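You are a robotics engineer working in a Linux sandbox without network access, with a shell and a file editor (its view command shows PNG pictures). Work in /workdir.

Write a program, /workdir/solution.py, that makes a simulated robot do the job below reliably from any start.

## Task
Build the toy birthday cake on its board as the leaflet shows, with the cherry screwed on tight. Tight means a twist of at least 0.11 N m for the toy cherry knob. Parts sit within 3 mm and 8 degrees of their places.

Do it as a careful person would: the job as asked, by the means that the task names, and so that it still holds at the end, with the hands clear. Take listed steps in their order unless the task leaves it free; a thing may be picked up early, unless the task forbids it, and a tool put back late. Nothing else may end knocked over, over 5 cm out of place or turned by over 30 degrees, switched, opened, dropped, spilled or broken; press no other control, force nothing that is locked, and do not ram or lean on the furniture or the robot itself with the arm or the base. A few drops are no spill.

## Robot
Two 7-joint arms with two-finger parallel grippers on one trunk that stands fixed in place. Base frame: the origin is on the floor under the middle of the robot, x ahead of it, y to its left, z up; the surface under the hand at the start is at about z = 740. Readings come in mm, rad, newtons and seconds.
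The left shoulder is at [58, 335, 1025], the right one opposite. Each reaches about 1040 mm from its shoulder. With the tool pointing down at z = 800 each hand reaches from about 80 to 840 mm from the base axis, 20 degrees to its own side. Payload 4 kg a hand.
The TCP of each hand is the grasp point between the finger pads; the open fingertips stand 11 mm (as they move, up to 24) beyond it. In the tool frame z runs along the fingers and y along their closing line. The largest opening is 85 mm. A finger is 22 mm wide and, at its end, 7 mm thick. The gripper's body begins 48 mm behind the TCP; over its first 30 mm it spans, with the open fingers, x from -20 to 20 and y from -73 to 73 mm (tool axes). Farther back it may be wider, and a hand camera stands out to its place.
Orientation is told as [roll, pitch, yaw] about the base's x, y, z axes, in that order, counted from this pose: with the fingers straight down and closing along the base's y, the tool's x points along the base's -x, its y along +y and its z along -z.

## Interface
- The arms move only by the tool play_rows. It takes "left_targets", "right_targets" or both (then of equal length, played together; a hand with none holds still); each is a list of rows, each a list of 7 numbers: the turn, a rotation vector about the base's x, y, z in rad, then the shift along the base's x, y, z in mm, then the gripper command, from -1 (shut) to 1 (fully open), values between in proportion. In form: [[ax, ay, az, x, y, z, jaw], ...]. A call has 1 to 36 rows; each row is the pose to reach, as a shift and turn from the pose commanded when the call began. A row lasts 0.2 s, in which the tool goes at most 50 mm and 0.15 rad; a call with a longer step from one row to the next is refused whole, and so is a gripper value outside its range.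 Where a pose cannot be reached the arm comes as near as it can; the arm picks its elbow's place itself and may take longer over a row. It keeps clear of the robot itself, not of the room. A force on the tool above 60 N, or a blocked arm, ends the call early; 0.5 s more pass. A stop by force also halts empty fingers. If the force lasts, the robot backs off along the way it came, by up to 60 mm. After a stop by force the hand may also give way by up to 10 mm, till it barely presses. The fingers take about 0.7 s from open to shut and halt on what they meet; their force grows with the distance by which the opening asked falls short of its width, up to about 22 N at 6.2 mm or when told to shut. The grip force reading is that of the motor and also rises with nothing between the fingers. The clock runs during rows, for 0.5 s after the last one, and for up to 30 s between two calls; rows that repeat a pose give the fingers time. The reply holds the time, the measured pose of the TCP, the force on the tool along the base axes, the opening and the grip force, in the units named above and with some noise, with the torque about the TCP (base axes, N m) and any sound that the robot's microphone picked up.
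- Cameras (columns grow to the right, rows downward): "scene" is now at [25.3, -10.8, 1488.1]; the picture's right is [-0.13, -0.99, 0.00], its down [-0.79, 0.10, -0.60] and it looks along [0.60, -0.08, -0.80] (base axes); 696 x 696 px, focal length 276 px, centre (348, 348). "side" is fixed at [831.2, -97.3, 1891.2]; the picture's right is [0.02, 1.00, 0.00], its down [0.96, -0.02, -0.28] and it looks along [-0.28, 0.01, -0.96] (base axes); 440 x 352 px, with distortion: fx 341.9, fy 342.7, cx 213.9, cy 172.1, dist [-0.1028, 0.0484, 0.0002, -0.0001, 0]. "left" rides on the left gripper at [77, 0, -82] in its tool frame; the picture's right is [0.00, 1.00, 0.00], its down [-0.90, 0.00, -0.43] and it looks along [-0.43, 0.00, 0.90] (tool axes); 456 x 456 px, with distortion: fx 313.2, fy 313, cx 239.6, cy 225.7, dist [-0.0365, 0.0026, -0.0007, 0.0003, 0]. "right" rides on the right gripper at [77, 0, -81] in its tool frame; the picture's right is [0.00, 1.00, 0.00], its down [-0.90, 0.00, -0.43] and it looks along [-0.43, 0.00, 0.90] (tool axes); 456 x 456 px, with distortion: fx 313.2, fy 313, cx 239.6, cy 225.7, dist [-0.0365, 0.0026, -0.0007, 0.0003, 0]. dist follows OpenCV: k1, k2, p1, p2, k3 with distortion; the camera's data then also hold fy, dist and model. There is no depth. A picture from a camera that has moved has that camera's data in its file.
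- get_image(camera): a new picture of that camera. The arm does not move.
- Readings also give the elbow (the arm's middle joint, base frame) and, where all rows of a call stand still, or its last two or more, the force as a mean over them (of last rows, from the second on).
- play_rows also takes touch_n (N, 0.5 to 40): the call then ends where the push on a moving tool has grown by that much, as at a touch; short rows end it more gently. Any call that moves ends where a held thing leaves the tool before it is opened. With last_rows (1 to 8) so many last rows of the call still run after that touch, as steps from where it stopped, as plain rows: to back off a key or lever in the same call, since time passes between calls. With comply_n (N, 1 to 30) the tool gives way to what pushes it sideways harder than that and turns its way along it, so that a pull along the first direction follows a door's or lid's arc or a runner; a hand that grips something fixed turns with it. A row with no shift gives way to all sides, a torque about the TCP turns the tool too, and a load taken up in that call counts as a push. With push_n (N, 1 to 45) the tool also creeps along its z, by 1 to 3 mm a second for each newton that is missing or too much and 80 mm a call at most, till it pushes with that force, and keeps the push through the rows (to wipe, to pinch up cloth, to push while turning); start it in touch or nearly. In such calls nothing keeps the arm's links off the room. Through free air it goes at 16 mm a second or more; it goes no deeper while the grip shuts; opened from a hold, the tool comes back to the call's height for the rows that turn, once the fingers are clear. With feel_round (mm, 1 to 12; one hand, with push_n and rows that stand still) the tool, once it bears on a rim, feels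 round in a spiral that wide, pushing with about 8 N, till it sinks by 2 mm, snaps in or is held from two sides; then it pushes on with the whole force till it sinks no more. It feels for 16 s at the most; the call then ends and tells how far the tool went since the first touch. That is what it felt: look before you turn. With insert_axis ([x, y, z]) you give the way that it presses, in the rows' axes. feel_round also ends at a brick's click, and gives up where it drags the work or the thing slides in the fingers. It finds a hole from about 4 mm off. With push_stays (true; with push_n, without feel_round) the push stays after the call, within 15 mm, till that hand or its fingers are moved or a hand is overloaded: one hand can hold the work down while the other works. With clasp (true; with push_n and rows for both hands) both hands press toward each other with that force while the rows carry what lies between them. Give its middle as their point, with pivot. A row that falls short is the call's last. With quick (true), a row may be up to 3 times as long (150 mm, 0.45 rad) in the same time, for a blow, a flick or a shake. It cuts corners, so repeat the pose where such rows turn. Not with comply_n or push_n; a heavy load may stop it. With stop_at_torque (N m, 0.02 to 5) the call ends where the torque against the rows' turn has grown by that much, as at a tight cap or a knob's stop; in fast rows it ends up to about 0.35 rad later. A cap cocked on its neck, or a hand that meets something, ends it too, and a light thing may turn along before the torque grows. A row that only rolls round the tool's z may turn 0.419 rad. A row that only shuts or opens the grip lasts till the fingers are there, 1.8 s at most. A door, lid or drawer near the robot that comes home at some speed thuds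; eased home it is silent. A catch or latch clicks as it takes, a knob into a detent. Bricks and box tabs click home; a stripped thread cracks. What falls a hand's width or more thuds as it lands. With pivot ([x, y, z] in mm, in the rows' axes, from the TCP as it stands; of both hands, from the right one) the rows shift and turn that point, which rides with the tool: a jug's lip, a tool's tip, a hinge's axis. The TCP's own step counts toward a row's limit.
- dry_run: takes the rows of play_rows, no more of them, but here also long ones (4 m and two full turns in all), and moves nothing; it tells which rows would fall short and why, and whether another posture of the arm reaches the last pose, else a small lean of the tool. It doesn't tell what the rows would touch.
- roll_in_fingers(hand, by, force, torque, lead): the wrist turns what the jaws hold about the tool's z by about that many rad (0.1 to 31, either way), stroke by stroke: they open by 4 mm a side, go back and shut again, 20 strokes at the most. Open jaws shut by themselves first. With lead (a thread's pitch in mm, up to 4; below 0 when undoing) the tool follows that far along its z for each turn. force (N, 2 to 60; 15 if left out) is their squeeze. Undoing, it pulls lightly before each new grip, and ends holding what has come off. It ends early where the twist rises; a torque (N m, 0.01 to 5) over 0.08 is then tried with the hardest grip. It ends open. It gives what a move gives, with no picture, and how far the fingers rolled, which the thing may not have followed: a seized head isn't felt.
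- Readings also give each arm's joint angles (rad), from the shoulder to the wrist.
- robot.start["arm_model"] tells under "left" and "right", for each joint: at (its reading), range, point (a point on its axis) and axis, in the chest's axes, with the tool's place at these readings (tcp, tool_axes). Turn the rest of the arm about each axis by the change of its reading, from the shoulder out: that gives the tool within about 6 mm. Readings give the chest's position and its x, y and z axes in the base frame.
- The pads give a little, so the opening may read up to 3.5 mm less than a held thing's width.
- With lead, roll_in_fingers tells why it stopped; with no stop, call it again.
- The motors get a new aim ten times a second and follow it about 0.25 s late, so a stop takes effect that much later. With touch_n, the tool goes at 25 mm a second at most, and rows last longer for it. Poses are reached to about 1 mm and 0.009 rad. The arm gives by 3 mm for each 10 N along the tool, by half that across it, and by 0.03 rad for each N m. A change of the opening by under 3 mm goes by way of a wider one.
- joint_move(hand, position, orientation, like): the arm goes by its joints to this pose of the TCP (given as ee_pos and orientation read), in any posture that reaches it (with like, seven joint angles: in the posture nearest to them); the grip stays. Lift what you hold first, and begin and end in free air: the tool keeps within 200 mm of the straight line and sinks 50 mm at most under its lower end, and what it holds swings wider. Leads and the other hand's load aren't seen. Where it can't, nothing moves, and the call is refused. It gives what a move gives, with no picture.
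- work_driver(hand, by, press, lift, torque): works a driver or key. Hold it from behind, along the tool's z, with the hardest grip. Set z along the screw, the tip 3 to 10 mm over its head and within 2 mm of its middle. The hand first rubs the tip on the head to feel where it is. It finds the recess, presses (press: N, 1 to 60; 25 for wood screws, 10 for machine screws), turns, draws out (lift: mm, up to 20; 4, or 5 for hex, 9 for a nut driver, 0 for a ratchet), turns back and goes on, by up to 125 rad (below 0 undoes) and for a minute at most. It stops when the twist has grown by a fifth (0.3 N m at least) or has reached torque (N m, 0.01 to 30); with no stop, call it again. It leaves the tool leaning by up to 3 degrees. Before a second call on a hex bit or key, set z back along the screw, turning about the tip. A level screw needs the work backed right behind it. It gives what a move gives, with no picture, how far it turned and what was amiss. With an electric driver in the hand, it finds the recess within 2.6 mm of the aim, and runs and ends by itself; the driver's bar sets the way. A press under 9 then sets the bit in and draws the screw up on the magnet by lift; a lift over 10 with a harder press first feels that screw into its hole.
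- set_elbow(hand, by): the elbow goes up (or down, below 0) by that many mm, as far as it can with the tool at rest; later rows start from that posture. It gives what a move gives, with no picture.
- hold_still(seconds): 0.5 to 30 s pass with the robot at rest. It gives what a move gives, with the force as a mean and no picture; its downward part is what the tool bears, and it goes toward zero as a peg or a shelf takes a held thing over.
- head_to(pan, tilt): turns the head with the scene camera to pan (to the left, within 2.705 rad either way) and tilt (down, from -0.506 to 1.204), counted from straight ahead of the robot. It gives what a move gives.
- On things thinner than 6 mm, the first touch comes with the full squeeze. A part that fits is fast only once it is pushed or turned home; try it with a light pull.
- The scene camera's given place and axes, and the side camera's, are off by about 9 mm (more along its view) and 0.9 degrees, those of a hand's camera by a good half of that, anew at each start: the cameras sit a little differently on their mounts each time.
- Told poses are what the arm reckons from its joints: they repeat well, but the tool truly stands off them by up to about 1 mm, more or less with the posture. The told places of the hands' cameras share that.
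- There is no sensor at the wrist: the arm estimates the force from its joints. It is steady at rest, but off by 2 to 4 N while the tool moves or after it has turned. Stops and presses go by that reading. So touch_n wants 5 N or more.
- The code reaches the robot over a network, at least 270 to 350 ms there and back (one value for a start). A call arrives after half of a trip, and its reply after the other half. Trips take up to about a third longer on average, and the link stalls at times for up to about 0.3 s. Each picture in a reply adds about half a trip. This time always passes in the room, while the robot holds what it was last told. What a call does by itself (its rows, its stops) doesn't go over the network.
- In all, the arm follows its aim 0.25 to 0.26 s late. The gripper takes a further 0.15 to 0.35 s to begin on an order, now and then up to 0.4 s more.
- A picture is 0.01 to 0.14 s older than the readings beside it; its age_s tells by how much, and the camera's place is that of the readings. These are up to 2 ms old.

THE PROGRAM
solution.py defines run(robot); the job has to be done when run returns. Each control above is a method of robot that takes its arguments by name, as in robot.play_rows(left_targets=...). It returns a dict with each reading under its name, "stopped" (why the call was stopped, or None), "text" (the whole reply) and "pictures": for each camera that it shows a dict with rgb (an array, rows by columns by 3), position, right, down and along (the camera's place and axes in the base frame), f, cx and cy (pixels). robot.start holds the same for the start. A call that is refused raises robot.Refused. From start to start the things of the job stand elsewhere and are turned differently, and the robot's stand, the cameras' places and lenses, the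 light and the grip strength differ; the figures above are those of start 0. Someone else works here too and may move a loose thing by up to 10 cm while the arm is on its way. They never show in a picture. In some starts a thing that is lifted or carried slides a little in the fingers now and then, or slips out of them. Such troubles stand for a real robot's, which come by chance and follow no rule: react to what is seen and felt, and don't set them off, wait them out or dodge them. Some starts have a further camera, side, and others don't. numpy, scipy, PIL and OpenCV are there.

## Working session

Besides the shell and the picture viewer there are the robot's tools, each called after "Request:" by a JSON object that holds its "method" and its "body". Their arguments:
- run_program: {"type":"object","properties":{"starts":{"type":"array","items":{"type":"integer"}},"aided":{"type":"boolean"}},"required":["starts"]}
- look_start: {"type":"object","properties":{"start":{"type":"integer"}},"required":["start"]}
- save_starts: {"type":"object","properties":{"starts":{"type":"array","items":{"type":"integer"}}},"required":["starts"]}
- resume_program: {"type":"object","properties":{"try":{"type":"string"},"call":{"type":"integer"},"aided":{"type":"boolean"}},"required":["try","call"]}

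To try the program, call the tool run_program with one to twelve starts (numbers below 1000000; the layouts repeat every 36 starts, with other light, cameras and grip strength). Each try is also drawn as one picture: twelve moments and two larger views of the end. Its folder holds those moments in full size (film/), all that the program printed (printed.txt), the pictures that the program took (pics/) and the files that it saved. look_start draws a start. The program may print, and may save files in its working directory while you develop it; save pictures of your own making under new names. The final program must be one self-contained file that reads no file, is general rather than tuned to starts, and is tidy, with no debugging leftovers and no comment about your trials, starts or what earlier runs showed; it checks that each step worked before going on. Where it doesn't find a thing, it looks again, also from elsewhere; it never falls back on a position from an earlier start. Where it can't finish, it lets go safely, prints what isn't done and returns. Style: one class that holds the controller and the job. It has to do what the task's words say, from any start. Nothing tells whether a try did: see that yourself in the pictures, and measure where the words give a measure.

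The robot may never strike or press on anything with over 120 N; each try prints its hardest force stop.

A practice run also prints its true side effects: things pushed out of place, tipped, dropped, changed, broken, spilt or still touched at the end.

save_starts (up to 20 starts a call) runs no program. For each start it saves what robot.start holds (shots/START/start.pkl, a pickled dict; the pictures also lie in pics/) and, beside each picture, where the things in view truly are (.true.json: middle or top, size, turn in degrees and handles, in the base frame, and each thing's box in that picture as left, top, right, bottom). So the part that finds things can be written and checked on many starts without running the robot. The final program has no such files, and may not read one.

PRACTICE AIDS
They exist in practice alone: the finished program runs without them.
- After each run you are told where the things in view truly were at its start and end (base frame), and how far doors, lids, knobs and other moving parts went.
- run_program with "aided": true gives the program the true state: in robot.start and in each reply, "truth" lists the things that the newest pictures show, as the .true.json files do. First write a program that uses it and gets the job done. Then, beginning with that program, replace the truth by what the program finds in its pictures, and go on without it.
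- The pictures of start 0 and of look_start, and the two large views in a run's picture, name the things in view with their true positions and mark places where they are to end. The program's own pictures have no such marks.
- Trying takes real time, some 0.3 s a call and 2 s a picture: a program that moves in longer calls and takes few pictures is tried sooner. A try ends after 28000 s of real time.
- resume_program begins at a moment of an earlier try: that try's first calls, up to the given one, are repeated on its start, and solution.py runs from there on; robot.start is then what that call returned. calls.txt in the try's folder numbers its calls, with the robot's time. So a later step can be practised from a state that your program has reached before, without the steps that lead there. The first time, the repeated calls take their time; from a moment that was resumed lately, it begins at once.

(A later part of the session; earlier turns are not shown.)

```bash
cd /workdir; ls; wc -l src/*.py; cat build.sh; cat src/d_job.py | sed -n 1,420p
```

```text
ba.py
ba2.py
ba3.py
ba4.py
base.py
build.sh
calls.sh
cmpcal.py
cs.py
dbg.py
dev.py
drops.off
e1.py
ed.py
ev.sh
exp1.py
exp2.py
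exp3.py
exphead.py
geo.py
grid.py
m.py
mont.py
old
pics
pinstat.py
refine.py
resume.txt
runs
seg.sh
shots
snags.py
solution.py
src
start0
stats.py
summ.py
t.py
t1.py
t2.py
t3.py
tcal.py
tcal2.py
tdet.py
tflip.py
tplan.py
v
  345 src/a_geo.py
  513 src/b_vision.py
  129 src/c_plan.py
  744 src/d_job.py
 1731 total
#!/bin/bash
cd /workdir
if [ "$1" = final ]; then cat src/*.py | grep -v '# dbg$' > solution.py; else cat src/*.py dbg.py > solution.py; fi
python3 -c "import solution" && wc -l solution.py


# ---------------------------------------------------------------- the job

class CakeBuilder:
    """Finds the parts and sets them into the cake one by one, checking each."""

    def __init__(self, robot):
        self.robot = robot
        self.reading = robot.start
        self.aim = {hand: self.tool(hand) for hand in SIDE}
        self.opening = dict.fromkeys(SIDE, FULL_GAP)
        self.table = 740.0
        self.fix, self.tint, self.offsets = {}, {}, {hand: [] for hand in SIDE}
        self.board = self.hold = self.working = None
        self.clutter = self.bare = np.zeros((0, 3))
        self.parts = leaflet()

    def run(self):
        try:
            self.survey()
            while self.next_part():
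                self.install(self.next_part())
        except (RuntimeError, self.robot.Refused) as trouble:
            print("Stopped:", trouble)
        self.withdraw()
        missing = ", ".join(part.name for part in self.parts if not part.placed)
        print("Not done: " + missing if missing else "The cake is built and the cherry is tight.")

    def withdraw(self):
        """Sets down whatever is held and takes the hands clear."""
        try:
            if self.hold:
                self.put_aside()
            self.change_hands(None)
        except (RuntimeError, self.robot.Refused) as trouble:
            print("Could not take the hands clear:", trouble)

    # ------------------------------------------------------------ moving

    def tool(self, hand):
        turn = Rotation.from_euler("xyz", self.reading[hand + "_orientation"]).as_rotvec()
        return pose(self.reading[hand + "_ee_pos"], turn) @ DOWNWARD

    def gap(self, hand):
        return self.reading[hand + "_finger_gap"]

    def play(self, hand, path, touching=False, **options):
        """Leads the tool through these poses. False if it was stopped or fell short."""
        jaw = float(np.clip(2 * self.opening[hand] / FULL_GAP - 1, -1, 1))
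        path = [T for A, B in zip([self.aim[hand]] + path, path) for T in steps_between(A, B)]
        while path:
            start, rows = self.aim[hand], []
            while path and len(rows) < 36 and (not rows or norm(rows[-1][:3]) < 2.6):
                aim, path = path[0], path[1:]
                rows.append(np.r_[turn_between(start, aim), (aim - start)[:3, 3], jaw].tolist())
            self.reading = self.robot.play_rows(**{hand + "_targets": rows}, **options)
            self.aim[hand], tool = aim, self.tool(hand)
            dbg_move(self, hand, len(rows), options)  # dbg
            if self.reading["stopped"] or "out of reach" in self.reading["text"]:
                self.aim[hand] = tool
                return False
        if not touching:
            # Rows count from the pose last commanded, which the readings tell only with some scatter.
            off = (tool - aim)[:3, 3]
            trust = 0.35 if norm(off) < 1.4 else 0.9
            self.aim[hand] = nudged(aim, trust * off, trust * turn_between(aim, tool))
        return True

    def move(self, hand, T, step=15, **options):
        return self.play(hand, glide(hand, self.aim[hand], T, step), **options)

    def set_jaws(self, hand, opening):
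        self.opening[hand] = opening
        self.play(hand, [self.aim[hand]] * 2, touching=True)

    def swing(self, hand, T):
        """Moves by the joints, into the posture with the elbow up."""
        angles = Rotation.from_matrix((T @ DOWNWARD)[:3, :3]).as_euler("xyz")
        self.reading = self.robot.joint_move(hand=hand, position=T[:3, 3].tolist(),
                                             orientation=angles.tolist(), like=posture(hand, T).tolist())
        self.aim[hand] = self.tool(hand)
        log("  swing", hand, T[:3, 3], (self.tool(hand) - T)[:3, 3], self.reading["stopped"])  # dbg

    def aloft(self, hand, T, height):
        """T, raised to at least that height over the table."""
        return within_reach(hand, raised(T, max(self.table + height - T[2, 3], 0)))

    def room_at(self, T, gap, obstacles):
        """How far the hand, and what it holds, stay from the obstacles."""
        obstacles = near(obstacles, T[:3, 3], 250)
        room = hand_clearance(T, gap, obstacles)
        if self.hold:
            load = apply(T @ self.hold.pose, self.hold.part.kind.cloud)
            low, high = load.min(0), load.max(0)
            below = near(obstacles, (low + high) / 2, (high - low)[:2] / 2 + 20)
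            room = min(room, low[2] - below[:, 2].max(initial=self.table + 70) - 5)
        return room

    def route(self, hand, T):
        """A level path, high enough to clear everything, from over the tool to over T."""
        A, obstacles, routes = self.aim[hand], self.obstacles(), []
        lowest = max(min(A[2, 3], T[2, 3]) - self.table, 100 if self.hold else 150)
        for height in np.arange(lowest, max(lowest + 1, 340), 20):
            start, end = self.aloft(hand, A, height), self.aloft(hand, T, height)
            straight = [start] + glide(hand, start, end, 30)
            for bow in (0, min(apart(A, T) / 4, 90)):
                path = [within_reach(hand, nudged(P, (-bow * np.sin(np.pi * k / (len(straight) - 1)), 0, 0)))
                        for k, P in enumerate(straight)]
                routes.append((min(self.room_at(P, self.gap(hand), obstacles) for P in path), path))
                if routes[-1][0] > 20:
                    return path
        return max(routes, key=first)[1]

    def travel(self, hand, T, opening=None):
        """Goes up, across and down to T. The jaws take the opening at the top of the way."""
        self.change_hands(hand)
        if self.hold and apart(T, self.aim[hand]) < 20 and norm(turn_between(T, self.aim[hand])) < 0.2:
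            self.play(hand, glide(hand, self.aim[hand], T, 10) + [T])
            return
        path = self.route(hand, T)
        arrived = self.play(hand, glide(hand, self.aim[hand], path[0], 25) + path)
        astray = wrap(self.reading[hand + "_joint angles"] - posture(hand, path[-1]))
        if self.hold and not self.still_held():
            return
        if not arrived or abs(astray).max() > 0.8:
            log("  astray", arrived, astray.round(2).tolist())  # dbg
            self.move(hand, self.aloft(hand, self.aim[hand], 280), 25)
            self.swing(hand, self.aloft(hand, T, 280))
        if opening is not None:
            self.opening[hand] = opening
        self.play(hand, glide(hand, self.aim[hand], T, 20) + [T] * (1 if opening is None else 3))

    def change_hands(self, hand):
        """Lets this hand be the only one over the table."""
        if self.working not in (None, hand):
            self.travel(self.working, PARKED[self.working])
        self.working = hand

    # ------------------------------------------------------------ looking

    def picture(self, hand):
        """A view from a hand. Its camera's place tells the tool's pose better than one reading."""
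        view = view_of(self.robot.get_image(camera=hand)["pictures"][hand])
        self.offsets[hand].append((inv(view.camera) @ self.tool(hand) @ MOUNT)[:3, 3])
        view.tool = view.camera @ pose(np.mean(self.offsets[hand], 0)) @ inv(MOUNT)
        view.gap = self.gap(hand)
        dbg_view(self, hand, view)  # dbg
        return view

    def look(self, hand):
        view = paint(mount(self.picture(hand), self.fix[hand]), self.tint[hand])
        if self.hold:
            view.hand |= grown(silhouette(view, self.hold.part.kind.shape, view.tool @ self.hold.pose), 3)
        return view

    def look_from(self, hand, T):
        self.travel(hand, within_reach(hand, T), None if self.hold else FULL_GAP)
        return self.look(hand) if hand in self.tint else self.picture(hand)

    def known(self, *but):
        """(shape, pose) of the board and of the parts whose places are known."""
        things = [(PLATE[:1], self.board)]
        if self.hold:
            self.hold.part.pose = self.tool(self.hold.hand) @ self.hold.pose
        return things + [(part.kind.shape, part.pose) for part in self.parts
                         if part.pose is not None and not any(part is other for other in but)]

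    def obstacles(self, but=None):
        but = self.hold.part if self.hold else but
        clouds = [apply(part.pose, part.kind.cloud) for part in self.parts
                  if part.pose is not None and part is not but]
        return np.concatenate(clouds + [self.clutter, apply(self.board, BOARD_CLOUD)])

    def spot_board(self, pan):
        """The board's place, roughly, from the head: a wooden round with a bluish ring."""
        self.reading = self.robot.head_to(pan=pan, tilt=0.9)
        view = view_of(self.robot.get_image(camera="scene")["pictures"]["scene"])
        warmth = np.log((view.rgb[..., 0] + 8) / (view.rgb[..., 2] + 8))
        spots = lattice((280, 450, 0), 4) + (620, 0, self.table + BOARD_TOP)
        inner, ring, outer, beyond = (read(warmth, project(view, spots[:, None] + circle(radius, 0, 24)))
                                      for radius in (62, 82.5, 102, 135))
        fits = np.clip(np.minimum(inner, outer) - ring, -0.3, 0.3) + np.clip(outer - beyond, -0.3, 0.3)
        return spin(30 * DEG, spots[fits.sum(1).argmax()] - BOARD_TOP * UP)

    def settle_camera(self, hand):
        """Learns from the board how a hand's camera sits and how it renders colours."""
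        for pan in (0.3, -0.3, None):
            top, away = apply(self.board, BOARD_TOP * UP), bearing(hand, self.board[:3, 3])
            views = [self.look_from(hand, viewpoint(top, distance, away + yaw * DEG, tilt * DEG))
                     for distance, yaw, tilt in ((270, -60, 15), (330, 180, -25), (270, 60, 15))]
            found = calibrate([views[1], views[0], views[2]], self.board)
            log("calibrated", hand, found.support, found.board[:3, 3], yaw_of(found.board) / DEG, (inv(MOUNT) @ found.fix)[:3, 3], np.mean(self.offsets[hand], 0))  # dbg
            if found.support > 0.42:
                self.fix[hand], self.board, self.table = found.fix, found.board, found.board[2, 3]
                self.tint[hand] = table_tint(views, self.board)
                return [paint(view, self.tint[hand]) for view in views]
            if pan is not None:
                self.change_hands(None)
                self.board = self.spot_board(pan)
        raise RuntimeError("the board was not found")

    def scan(self, hand, shift=0):
        """Views of a hand's half of the table."""
        for x, y, yaw, tilt, distance in SCAN:
            target = np.array([x, SIDE[hand] * (y + shift) + 0.6 * self.board[1, 3], self.table])
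            yield self.look_from(hand, viewpoint(target, distance, SIDE[hand] * yaw * DEG, tilt * DEG))

    def survey(self):
        for hand in SIDE:
            self.swing(hand, PARKED[hand])
        self.board = self.spot_board(0)
        views = []
        for hand in SIDE:
            views += self.settle_camera(hand)
            views += self.scan(hand)
        self.recognise(views, lying=False)
        self.clutter, self.bare = clutter_of(
            views, self.table, self.known(), [T for shape, T in self.known() if shape is CANDLE])
        dbg_state(self)  # dbg

    def recognise(self, views, lying=True):
        """Looks in these views for all the parts whose places are not known."""
        lost = [part for part in self.parts if part.pose is None]
        for part, found in zip(lost, find_parts(views, [part.name for part in lost],
                                                self.table, self.known(), lying)):
            part.pose = found and found.pose
            log("  found", part.name, *([round(found.belief, 2), len(found.views), part.pose[:3, 3], round(lean_of(part.pose) / DEG)] if found else ["NONE"]))  # dbg

    def loose(self):
        return [part for part in self.parts if part.pose is not None and not part.placed]

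    def lose(self, part):
        log("  LOST", part.name, part.pose[:3, 3])  # dbg
        part.last_seen, part.pose, part.placed = part.pose[:3, 3], None, False

    def overlook(self, spot, distance, turns):
        """Views of a spot from above, one from each side given in turns."""
        hand, views = "left" if spot[1] > 0 else "right", []
        if self.working and (self.hold or SIDE[self.working] * spot[1] > -100):
            hand = self.working
        for turn in turns:
            ways = [viewpoint(spot, distance, bearing(hand, spot) + np.pi + turn, tilt * DEG)
                    for tilt in (0, -10, -25, -40)]
            views.append(self.look_from(hand, min(ways, key=lambda T: max(apart(T, within_reach(hand, T)), 40))))
        return views

    def missed_in(self, views, but=None):
        """Gives up for lost the loose parts in whose places these views show the bare table."""
        missed = []
        for part in self.loose():
            if part is not but:
                found = sighting(views, part.kind, part.pose, FIXED, self.known(part), (2,))
                if found.seen > 0.7 and found.empty > 0.6:
                    self.lose(part)
                    missed.append(part)
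        return missed

    def review(self, spot, part):
        """Looks afresh at what lies round a spot. Gives (how sure, pose or None) for one lost part."""
        spot = np.r_[spot[:2], self.table + 55]
        views = self.overlook(spot, 320, (-1.5, 0, 1.5))
        self.missed_in(views)
        kind, ranked = part.kind, [(DOUBTFUL, None)]
        if part is self.next_part() and not part.felt_amiss:
            home = self.home_sighting(views, part)
            ranked.append((1.3 * home.likeness, home.pose))
        if max(ranked, key=first)[0] < CERTAIN:
            self.recognise(views)
        if part.pose is not None:
            ranked.append((1.1 * sighting(views, kind, part.pose, FIXED, self.known(part), (2,)).likeness, part.pose))
        if max(ranked, key=first)[0] < CERTAIN:
            found = find_tumbled(views, kind, spot, self.table, self.known(part) + [(PLATE + PEGS, self.board)])
            ranked += [(found.likeness, found.pose)] if found and found.likeness > 0.45 else []
        (sureness, T), part.pose = max(ranked, key=first), None
        if T is not None and kind.shape is SLICE and upside_down(views, kind, T):
            T = T @ TURNED_OVER
        log("  NOTE review", views[0].name, *["%.2f %s lean %d |" % (f, T[:3, 3].round(1), lean_of(T) / DEG) for f, T in ranked[1:]], T is not None and int(lean_of(T) / DEG))  # dbg
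        [dbg_draw(view, "review", part, T, (kind.shape, T)) for view in views if T is not None]  # dbg
        dbg_guard()  # dbg
        return sureness, T

    def leads(self, part, afresh):
        """The spots at which a lost part may be: where it was, what a scan shows, and the board.

        afresh: tell all the loose parts apart anew, since it may have been taken for another.
        """
        if part.last_seen is not None:
            yield part.last_seen
        hands = sorted(SIDE, key=lambda hand: hand != self.working)
        for group in [hands] if afresh else zip(hands):
            views = [view for hand in group for view in self.scan(hand, 70 if afresh else -70)]
            for other in self.loose() if afresh else ():
                self.lose(other)
            self.recognise(views)
            if part.pose is not None:
                spot, part.pose = part.pose[:3, 3], None
                yield spot
        yield self.board[:3, 3]

    def search(self, part):
        best = (0, None)
        for afresh in (False, True):
            for spot in self.leads(part, afresh):
                best = max(best, self.review(spot, part), key=first)
                if best[0] > CERTAIN - 0.1:
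                    break
            if best[0] > SURE:
                break
        part.pose, part.reviewed = best[1], True
        if part.pose is None:
            raise RuntimeError(f"a {part.name} was not found")

    def confirm(self, part, view):
        """Checks the loose parts in a view. True if this one, and all round it, are where they were."""
        missed = self.missed_in([view], part)
        if missed:
            missed[0].pose = self.review(missed[0].last_seen, missed[0])[1]
            return False
        others = self.known(part)
        found = max((sighting([view], part.kind, T, resting_doubt(part.kind, T), others, (5, 4, 3, 2, 2))
                     for T in (part.pose, slid(view, part.kind.shape, part.pose, 10, others)[1])),
                    key=support_of)
        log("  confirm", view.name, "sup %.2f bel %.2f seen %.2f" % (found.support, found.belief, found.seen), (found.pose - part.pose)[:3, 3])  # dbg
        dbg_draw(view, "confirm", part, part.pose, (part.kind.shape, found.pose))  # dbg
        if found.support * (1 - found.empty) < (DOUBTFUL if part.reviewed else SURE):
            self.lose(part)
            return False
        part.pose, part.reviewed = found.pose, False
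        return True

    def cake(self):
        """The pegs and the slices on the board as one shape, and the things that may hide it."""
        slices = [part for part in self.parts if part.placed and part.kind.shape is SLICE]
        return sum((slice_shape(part.seat) for part in slices), PEGS), self.known(*slices)[1:]

    def board_in(self, view):
        """The board's pose as a view shows it, or None if it has been moved away."""
        marks, others = self.cake()
        same, shifted = (fit([view], PLATE + marks, T, doubts(0.5, 0.5, 0.15, 0, 0, 0.1), others, (3, 3, 2, 2))
                         for T in (self.board, slid(view, PLATE + marks, self.board, 12, others)[1]))
        log("  board", view.name, *["sup %.2f seen %.2f %s" % (f.support, f.seen, (f.pose - self.board)[:3, 3].round(1)) for f in (same, shifted)])  # dbg
        found = shifted if shifted.support > same.support + 0.1 else same
        if found.support < DOUBTFUL or apart(found.pose, self.board) > 3:
            return None
        self.board = nudged(self.board, (0.3, 0.3, 0) * (found.pose - self.board)[:3, 3])
        return found.pose

    def refind_board(self):
        """Finds the board anew, with all that is built on it."""
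        views, marks = self.overlook(self.board[:3, 3], 360, (-1, 1)), self.cake()[0]
        loose = doubts(3, 3, 0.1, 0, 0, 2)
        T = fit(views, PLATE, slid(views[0], PLATE[:1], self.board, 130)[1], doubts(3, 3, 0.1, 0, 0, 0)).pose
        same, moved = (fit(views, PLATE + marks, guess, loose) for guess in (self.board, turned_to(views, T, marks)))
        found = moved if moved.support > same.support + 0.02 else same
        log("  NOTE board", *["%.2f %s %.1f" % (f.support, f.pose[:3, 3].round(1), yaw_of(f.pose) / DEG) for f in (same, moved)])  # dbg
        if found.support > DOUBTFUL:
            for part in self.parts:
                if part.placed:
                    part.pose = found.pose @ inv(self.board) @ part.pose
            self.board = found.pose

    # ------------------------------------------------------------ taking a part

    def next_part(self):
        return next((part for part in self.parts if not part.placed), None)

    def install(self, part):
        log("=====", part.name, self.reading["clock"])  # dbg
        dbg_state(self)  # dbg
        for _ in range(12):
            if part.pose is None:
                self.search(part)
            if self.at_home(part):
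                part.placed = self.make_fast(part)
                if part.placed:
                    return
                self.lose(part)
                self.refind_board()
                continue
            taking, stopover = self.plan(part)
            if not self.take(part, taking):
                continue
            if stopover is not None:
                self.put_aside(stopover)
            elif self.insert(part):
                self.check_seat(part, taking.hand)
        raise RuntimeError(f"a {part.name} could not be made fast in its place")

    def free_spots(self, part):
        """A few spots with room round them where both hands can work."""
        spots = self.bare[(self.bare[:, 0] > 370) & (self.bare[:, 0] < 640)]
        room = cKDTree(self.obstacles(part)[:, :2]).query(spots[:, :2])[0]
        worth, chosen = np.minimum(room, 85) - 0.07 * abs(spots[:, 1]), []
        for spot in spots[np.argsort(-worth)[:400]]:
            if len(chosen) < 4 and all(norm(spot - other) > 90 for other in chosen):
                chosen.append(np.r_[spot[:2], self.table])
        return chosen

    def plan(self, part):
        """How to take a part, and where to put it for a new grasp if no one grasp will do."""
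        kind, obstacles = part.kind, self.obstacles(part)
        takings = grasps(kind, part.pose, self.floor(part), obstacles, False)
        for taking, miss in product(takings, part.misses):
            taking.cost += 5 * (taking.grip is miss.grip and abs(taking.tool[:, 1] @ miss.tool[:, 1]) > 0.8)
        settings = grasps(kind, self.goal(part), self.table, obstacles, True)
        plans = [(*cheapest(takings, settings), None)]
        upright = lean_of(part.pose) < 45 * DEG
        for rest in kind.rests[:1] if upright else kind.rests + [TIPPED] * (kind.shape is CHERRY):
            # A part that stands on its pin falls over easily.
            bother = 12 if kind.entry == PIN and not lean_of(rest) else 6
            if min(plans, key=first)[0] < bother + (1 if upright else 6):
                continue
            yaws = np.arange(0, 6.28 if lean_of(rest) else kind.step or DEG, 40 * DEG)
            for spot, yaw in product(self.free_spots(part), yaws):
                stopover = spin(yaw, spot) @ rest
                there = grasps(kind, stopover, self.table, obstacles, False)
                cost, taking = cheapest(takings, there)
                onward = min(cheapest(there, settings)[0], 16 * lean_of(rest) or np.inf)
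                plans.append((cost + bother + onward, taking, stopover))
```

```bash
cd /workdir; cat src/d_job.py | sed -n 420,750p
```

```text
                plans.append((cost + bother + onward, taking, stopover))
        cost, taking, stopover = min(plans, key=first)
        if cost == np.inf:
            raise RuntimeError(f"a {part.name} lies out of reach")
        log("  plan %.1f (direct %.1f)" % (cost, plans[0][0]), taking.key[:2], round(taking.key[2] / DEG), part.pose[:3, 3], "pick %.1f" % taking.cost, "" if stopover is None else ("RELAY", stopover[:3, 3], round(lean_of(stopover) / DEG)))  # dbg
        return taking, stopover

    def floor(self, part):
        """The height of what a loose part lies on."""
        return max(self.table, apply(part.pose, part.kind.cloud)[:, 2].min() - 1)

    def hover(self, hand, T):
        """The lowest pose over T at which the jaws can open wide for a look."""
        obstacles = near(self.obstacles(), T[:3, 3], 250)
        ways = [within_reach(hand, nudged(T, lift * approach_of(T))) for lift in range(50, 160, 15)]
        return next((P for P in ways if hand_clearance(P, FULL_GAP, obstacles) > 10), ways[-1])

    def take(self, part, taking):
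        """Looks at a part afresh, grips it and lifts it. True if it is in the hand."""
        hand, width, planned = taking.hand, taking.grip.width, part.pose
        self.travel(hand, self.hover(hand, taking.tool), FULL_GAP)
        if not self.confirm(part, self.look(hand)):
            return False
        T = part.pose @ inv(planned) @ taking.tool
        T = raised(T, max(self.floor(part) + 1.5 - pad_bottom(T, width), 0))
        above = nudged(T, 50 * approach_of(T))
        self.opening[hand] = width + ROUND_PART
        self.play(hand, [self.aim[hand]] + glide(hand, self.aim[hand], above, 20))
        if self.move(hand, T, 5, touch_n=8) or norm((self.tool(hand) - T)[:3, 3]) < 3.5:
            self.set_jaws(hand, width - SQUEEZE)
            if -(5 if taking.grip.places else 7) < self.gap(hand) - width < 3:
                held = inv(self.tool(hand)) @ part.pose
                held[1, 3] = (inv(T) @ part.pose)[1, 3]
                self.hold, part.felt_amiss = Record(hand=hand, part=part, width=width, pose=held), False
                self.play(hand, glide(hand, self.aim[hand], raised(self.aim[hand], 18), 6)
                          + glide(hand, raised(self.aim[hand], 18), raised(T, 50), 16))
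                return self.still_held()
            self.set_jaws(hand, width + ROUND_PART)
        log("  MISSED")  # dbg
        part.misses.append(taking)
        self.move(hand, above)
        self.lose(part)
        return False

    def still_held(self):
        """False, and the part is given up for lost, once the jaws have closed on nothing."""
        hold = self.hold
        if hold and self.reading["stopped"]:
            self.reading = self.robot.hold_still(seconds=0.5)
        if hold and self.gap(hold.hand) < hold.width - 9:
            hold.part.pose, self.hold = self.tool(hold.hand) @ hold.pose, None
            log("  DROPPED")  # dbg
            self.lose(hold.part)
        return self.hold is not None

    def gauge_hold(self, view):
        """Updates from a view how the part sits in the fingers. False if that is left in doubt."""
        hold = self.hold
        shape, T = hold.part.kind.shape, view.tool @ hold.pose
        grip = view.tool @ pose((0, 0, fingertip(hold.width) - 8))
        grip[:3, 2] = approach_of(grip)
        grip[:3, 0] = np.cross(grip[:3, 1], grip[:3, 2])
        firm = fit([view], shape, T, doubts(0.8, 0.3, 0.2, 0, 0.3, 1), grip=grip)
        moves, guesses = lattice((6, 0, 16), 0.7), []
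        for pitch in np.arange(-30, 31, 5) * DEG:
            turned = nudged(T, turn=pitch * grip[:3, 1], about=grip[:3, 3])
            fits = slide(view, outline(view, shape, turned, held=True), moves @ grip[:3, :3].T)
            fits *= 1 - 0.04 * abs(moves[:, 0]) - 0.2 * abs(pitch)
            guesses.append((fits.max(), nudged(turned, grip[:3, :3] @ moves[fits.argmax()])))
        starts = [firm.pose] + [guess for _, guess in sorted(guesses, key=first)[-3:]]
        slipped = max((fit([view], shape, start, doubts(0.5, 0.3, 3, 0, 3, 1), grip=grip) for start in starts),
                      key=support_of)
        found = slipped if slipped.support > firm.support + (0.06 if shape is SLICE else 0.15) else firm
        log("  hold", view.name, *["%.2f %s %.1f" % (f.support, (inv(grip) @ f.pose @ inv(T) @ grip)[:3, 3].round(1), turn_between(T, f.pose) @ grip[:3, 1] / DEG) for f in (firm, slipped)], "SLIPPED" * (found is slipped))  # dbg
        dbg_draw(view, "hold", hold.part, T, (shape, found.pose), (PLATE + PEGS, self.board))  # dbg
        hold.pose = inv(view.tool) @ found.pose
        if shape is SLICE and found.support > SURE and upside_down([view], hold.part.kind, found.pose):
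            log("  NOTE upside down")  # dbg
            hold.pose = hold.pose @ TURNED_OVER
        if shape is CHERRY:
            # One view of a ball does not tell a slide downward from one sideways.
            return norm(middle_of(hold.part.kind, found.pose - T)) < 2.5
        return shape is not SLICE or found.support > 0.45

    # ------------------------------------------------------------ setting a part

    def goal(self, part, board=None):
        """Where a part belongs: its seat, centred on the part that it goes onto."""
        T = (self.board if board is None else board) @ part.seat
        if part.host is not None:
            T[:2, 3] = part.host.pose[:2, 3]
        return T

    def alike(self, goal):
        """The tool poses that bring the held part to a goal, or to a pose that looks the same."""
        step = (self.hold.part.kind.step or 7.5 * DEG) if lean_of(goal) < 45 * DEG else 2 * np.pi
        return [goal @ spin(yaw) @ inv(self.hold.pose) for yaw in np.arange(0, 6.28, step)]

    def nearest(self, goal):
        return min(self.alike(goal), key=lambda T: norm(turn_between(T, self.aim[self.hold.hand])))

    def setting(self, goal, lift):
        """(cost, tool pose) of the best way to bring the held part to a goal."""
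        hold, obstacles = self.hold, near(self.obstacles(), goal[:3, 3], 230)
        roll = posture(hold.hand, self.aim[hold.hand])[6]
        return min(((effort(hold.hand, T, hold.width + LET_GO, lift, obstacles)
                     + 0.15 * abs(posture(hold.hand, T)[6] - roll)
                     + 100 * (hand_bottom(T, hold.width) < self.table + 3), T)
                    for T in self.alike(goal)), key=first)

    def let_go(self):
        hand, part = self.hold.hand, self.hold.part
        part.pose, opening, self.hold = self.tool(hand) @ self.hold.pose, self.hold.width + LET_GO, None
        self.set_jaws(hand, opening)

    def put_aside(self, goal=None):
        """Sets the held part down on the table: at the goal, or else at the best free spot."""
        hand, part = self.hold.hand, self.hold.part
        goals = [goal] if goal is not None else [
            spin(yaw * DEG, spot) @ rest
            for spot in self.free_spots(part) for yaw in range(0, 360, 45) for rest in part.kind.rests]
        ways = [(*self.setting(goal, 30), lean_of(goal)) for goal in goals]
        _, T, _ = min(ways, key=lambda way: way[0] + 10 * way[2])
        self.travel(hand, raised(T, 30))
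        if not self.still_held():
            return
        grasp = self.hold.pose
        self.gauge_hold(self.look(hand))
        T = T @ grasp @ inv(self.hold.pose)
        self.move(hand, raised(T, 20))
        if not self.move(hand, T, 4, touch_n=6):
            self.move(hand, raised(self.aim[hand], -min(2.5, self.aim[hand][2, 3] - T[2, 3])), 2, touching=True)
        if self.still_held():
            self.let_go()
            if lean_of(part.pose) < 45 * DEG:
                part.pose = spin(yaw_of(part.pose), (*part.pose[:2, 3], self.table))
            self.move(hand, nudged(self.aim[hand], 50 * approach_of(T)))

    def line_up(self, part):
        """Brings the held part over its place and looks. The tool pose that seats it, or None."""
        hand, lift = self.hold.hand, part.kind.entry + 18
        for attempt in range(4):
            cost, T = self.setting(self.goal(part), lift)
            log("  setting %.1f" % cost)  # dbg
            if cost > 45:
                break
            self.travel(hand, raised(T, lift))
            if not self.still_held():
                return None
            view = self.look(hand)
            if not self.gauge_hold(view):
                break
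            board = self.board_in(view)
            if board is None and attempt == 0:
                self.refind_board()
                if not self.still_held():
                    return None
                continue
            if part.host is not None:
                self.refit(part.host, view)
            T = self.nearest(self.goal(part, board))
            if apart(T, view.tool) < 6 and norm(turn_between(T, view.tool)) < 6 * DEG:
                return T
        self.put_aside()
        return None

    def refit(self, part, view):
        """Updates the pose of a part in the cake, within the play that it has there."""
        found = fit([view], part.kind.shape, part.pose, doubts(0.4, 0.4, 0, 0, 0, 1.5),
                    self.known(part), (4, 3, 2, 2))
        log("  host sup %.2f seen %.2f" % (found.support, found.seen), (found.pose - self.board @ part.seat)[:3, 3])  # dbg
        if found.support > 0.35 and apart(found.pose, self.board @ part.seat) < 2.5:
            part.pose = found.pose

    def insert(self, part):
        """Lowers the held part into its place. True once it is let go there."""
        for _ in range(3 if part.kind.entry == PIN else 2):
            T = self.line_up(part)
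            if T is not None and self.feel_in(raised(T, THREAD) if part.kind.shape is CHERRY else T):
                self.let_go()
                return True
            if self.still_held():
                self.refind_board()
            if not self.still_held():
                return False
        self.put_aside()
        if part.pose is not None:
            self.lose(part)
        return False

    def lower(self, hand, T, step, harder=(0, np.inf)):
        """Goes down toward T till the tool touches, and gives the height left.

        If that lies within the range harder, it first tries once more with more force.
        """
        for force in (7, 12):
            arrived = self.move(hand, T, step, touch_n=force, touching=True)
            left = self.tool(hand)[2, 3] - T[2, 3]
            if arrived or not harder[0] < left < harder[1] or (self.hold and not self.still_held()):
                break
        return left

    def feel_in(self, T):
        """Lowers the tool to T. Where the held part snags, tries round the spot where it got deepest."""
        hand, entry = self.hold.hand, self.hold.part.kind.entry
        # A part on a pin tips in the fingers when it is pressed on the mouth of its hole.
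        pinned = entry == PIN
        axes = np.array([unit(np.cross(T[:3, 1], UP)), T[:3, 1]])
        centre, deepest, left, tried = np.array([0.5 * pinned, 0]), np.inf, entry, []
        while len(tried) < (7 if pinned else 11):
            offsets = [at for at in centre + FEELING if all(norm(at - other) > 0.6 for other in tried)]
            if not offsets:
                break
            tried.append(offsets[0])
            goal = nudged(T, offsets[0] @ axes)
            start = raised(goal, 4 + (left if norm(offsets[0] - centre) < 2 else max(left, entry)))
            free = raised(self.aim[hand], max(start[2, 3] - self.aim[hand][2, 3], 0))
            self.play(hand, glide(hand, self.aim[hand], free, 8) + glide(hand, free, start, 8))
            left = 1 + self.lower(hand, raised(goal, 1), 2 if pinned else 3, (0, 8 if pinned else np.inf))
            log("  left %.1f" % left, "SNAG" * int(left >= 4), offsets[0])  # dbg
            if not self.still_held():
                return False
            if left < (7 if pinned else 4):
                self.move(hand, raised(goal, max(left - 3.5, -1)), 2, touching=True)
                return True
            if left < deepest - (2.5 if pinned else 0.8):
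                centre, deepest = offsets[0], left
        self.move(hand, raised(self.aim[hand], max(entry + 12 - left, 5)), 8)
        return False

    def at_home(self, part):
        off, loose = inv(self.goal(part)) @ part.pose, THREAD * (part.kind.shape is CHERRY)
        return (norm(off[:2, 3]) < 3 and -3 < off[2, 3] < 3 + loose and lean_of(off) < 6 * DEG
                and abs(wrap(yaw_of(off), part.kind.step or DEG)) < 7 * DEG)

    def home_sighting(self, views, part):
        """How well the views show a part in its place; the cherry may be anywhere on its thread."""
        heights = np.linspace(0, THREAD, 4) if part.kind.shape is CHERRY else [0]
        return max((sighting(views, part.kind, raised(self.goal(part), z), doubts(0.7, 0.7, 0.1, 0, 0, 2),
                             self.known(part)) for z in heights), key=support_of)

    def check_seat(self, part, hand):
        """Looks at a part that was let go, and gives it up for lost unless it plainly sits in its place."""
        self.move(hand, self.hover(hand, self.aim[hand]))
        self.set_jaws(hand, FULL_GAP)
        view, goal = self.look(hand), self.goal(part)
        home = self.home_sighting([view], part)
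        free = max((sighting([view], part.kind, raised(goal, z), doubts(2, 2, 4, 4, 4, 4), self.known(part))
                    for z in (0, 6, 12)), key=support_of)
        log("  seated", view.name, *["sup %.2f bel %.2f seen %.2f %s lean %.1f |" % (f.support, f.likeness, f.seen, (f.pose - goal)[:3, 3].round(1), lean_of(f.pose) / DEG) for f in (home, free)])  # dbg
        dbg_draw(view, "seated", part, goal, (part.kind.shape, home.pose))  # dbg
        part.pose = home.pose
        least = 0.4 if part.kind.shape is BERRY else max(SURE, 0.62 * free.support)
        if home.likeness < least or not self.at_home(part):
            self.lose(part)

    # ------------------------------------------------------------ making a part fast

    def make_fast(self, part):
        """The last touch to a part that was seen in its place. False if it does not feel right."""
        if part.kind.shape is CHERRY:
            return self.screw(part)
        return part.kind.shape is not BERRY or self.press(part)

    def press(self, berry):
        """Presses a berry home with the shut fingers, and feels by its height that it has not fallen."""
        tip = apply(self.goal(berry), berry.kind.height * UP)
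        obstacles, ways = near(self.obstacles(berry), tip, 230), []
        for hand, yaw, tilt in product(SIDE, np.arange(0, 360, 15) * DEG, (0, -15 * DEG)):
            T = tool_pose(tip, yaw, tilt) @ pose(-fingertip(0) * UP)
            roll = posture(hand, T)[6] - posture(hand, self.aim[hand])[6]
            ways.append((effort(hand, T, 0, 30, obstacles) + 0.15 * abs(roll) + (hand != self.working), hand, T))
        _, hand, T = min(ways, key=first)
        self.travel(hand, raised(T, 20), 0)
        height = self.lower(hand, raised(T, -4), 2, (6, np.inf)) - 4
        log("  pressed %.1f" % height, "NOTE" * int(abs(height) > 1.5))  # dbg
        self.move(hand, raised(T, 20))
        berry.felt_amiss = not -2.5 < height < 2
        return not berry.felt_amiss

    def screw(self, cherry):
        """Rolls the cherry down the stud. True once it is down and has stopped a hard twist three times."""
        width, goal = cherry.kind.grips[0].width, self.goal(cherry)
        over = {hand: tool_pose(apply(goal, (4.5 + fingertip(width)) * UP), bearing(hand, goal[:3, 3]) + np.pi)
                for hand in SIDE}
        hand = min(SIDE, key=lambda hand: strain(hand, over[hand]) + (hand != self.working))
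        self.travel(hand, raised(over[hand], 45), width + ROUND_PART)
        turns, stops = 0.0, 0
        for _ in range(20):
            if not self.move(hand, over[hand], 10):
                return False
            if stops == 3:
                return self.ease_back(cherry, hand, turns)
            self.reading = self.robot.roll_in_fingers(hand=hand, by=2 * np.pi, lead=PITCH,
                                                      torque=TIGHT * (2.5 if turns < 8 else 1.6))
            rolled, why = self.reading["fingers rolled"], str(self.reading["stopped"])
            turns += rolled / (2 * np.pi)
            stops = (stops * (rolled < 0.5) + 1) * ("twist" in why)
            self.aim[hand] = self.tool(hand)
            log("  rolled", self.reading["clock"], rolled, self.reading["strokes"], why, (self.aim[hand] - over[hand])[:3, 3])  # dbg
            wrist = self.reading[hand + "_joint angles"][6]
            if abs(wrist) > 1.5:
                self.play(hand, [nudged(self.aim[hand], turn=SIDE[hand] * wrist / 2 * UP)])
            if "nothing" in why:
                break
        self.set_jaws(hand, width + ROUND_PART)
        return False

    def ease_back(self, cherry, hand, turns):
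        """Turns cherry and core back from the end of the core's play. True if the cherry is fully down."""
        width, goal = cherry.kind.grips[0].width, self.goal(cherry)
        self.set_jaws(hand, width - SQUEEZE)
        self.move(hand, nudged(self.aim[hand], turn=4.5 * DEG * UP), touching=True)
        self.set_jaws(hand, width + ROUND_PART)
        view = self.look(hand)
        found = max((fit([view], CHERRY, raised(goal, z), doubts(0.4, 0.4, 3, 0, 0, 0), grip=goal)
                     for z in (0, 3, THREAD)), key=support_of)
        log("  cherry", view.name, "sup %.2f" % found.support, (found.pose - goal)[:3, 3])  # dbg
        dbg_draw(view, "cherry", cherry, goal, (CHERRY, found.pose))  # dbg
        cherry.pose = goal
        return min(found.pose[2, 3] - goal[2, 3], THREAD + 2 - PITCH * turns) < 3


def run(robot):
    CakeBuilder(robot).run()
```

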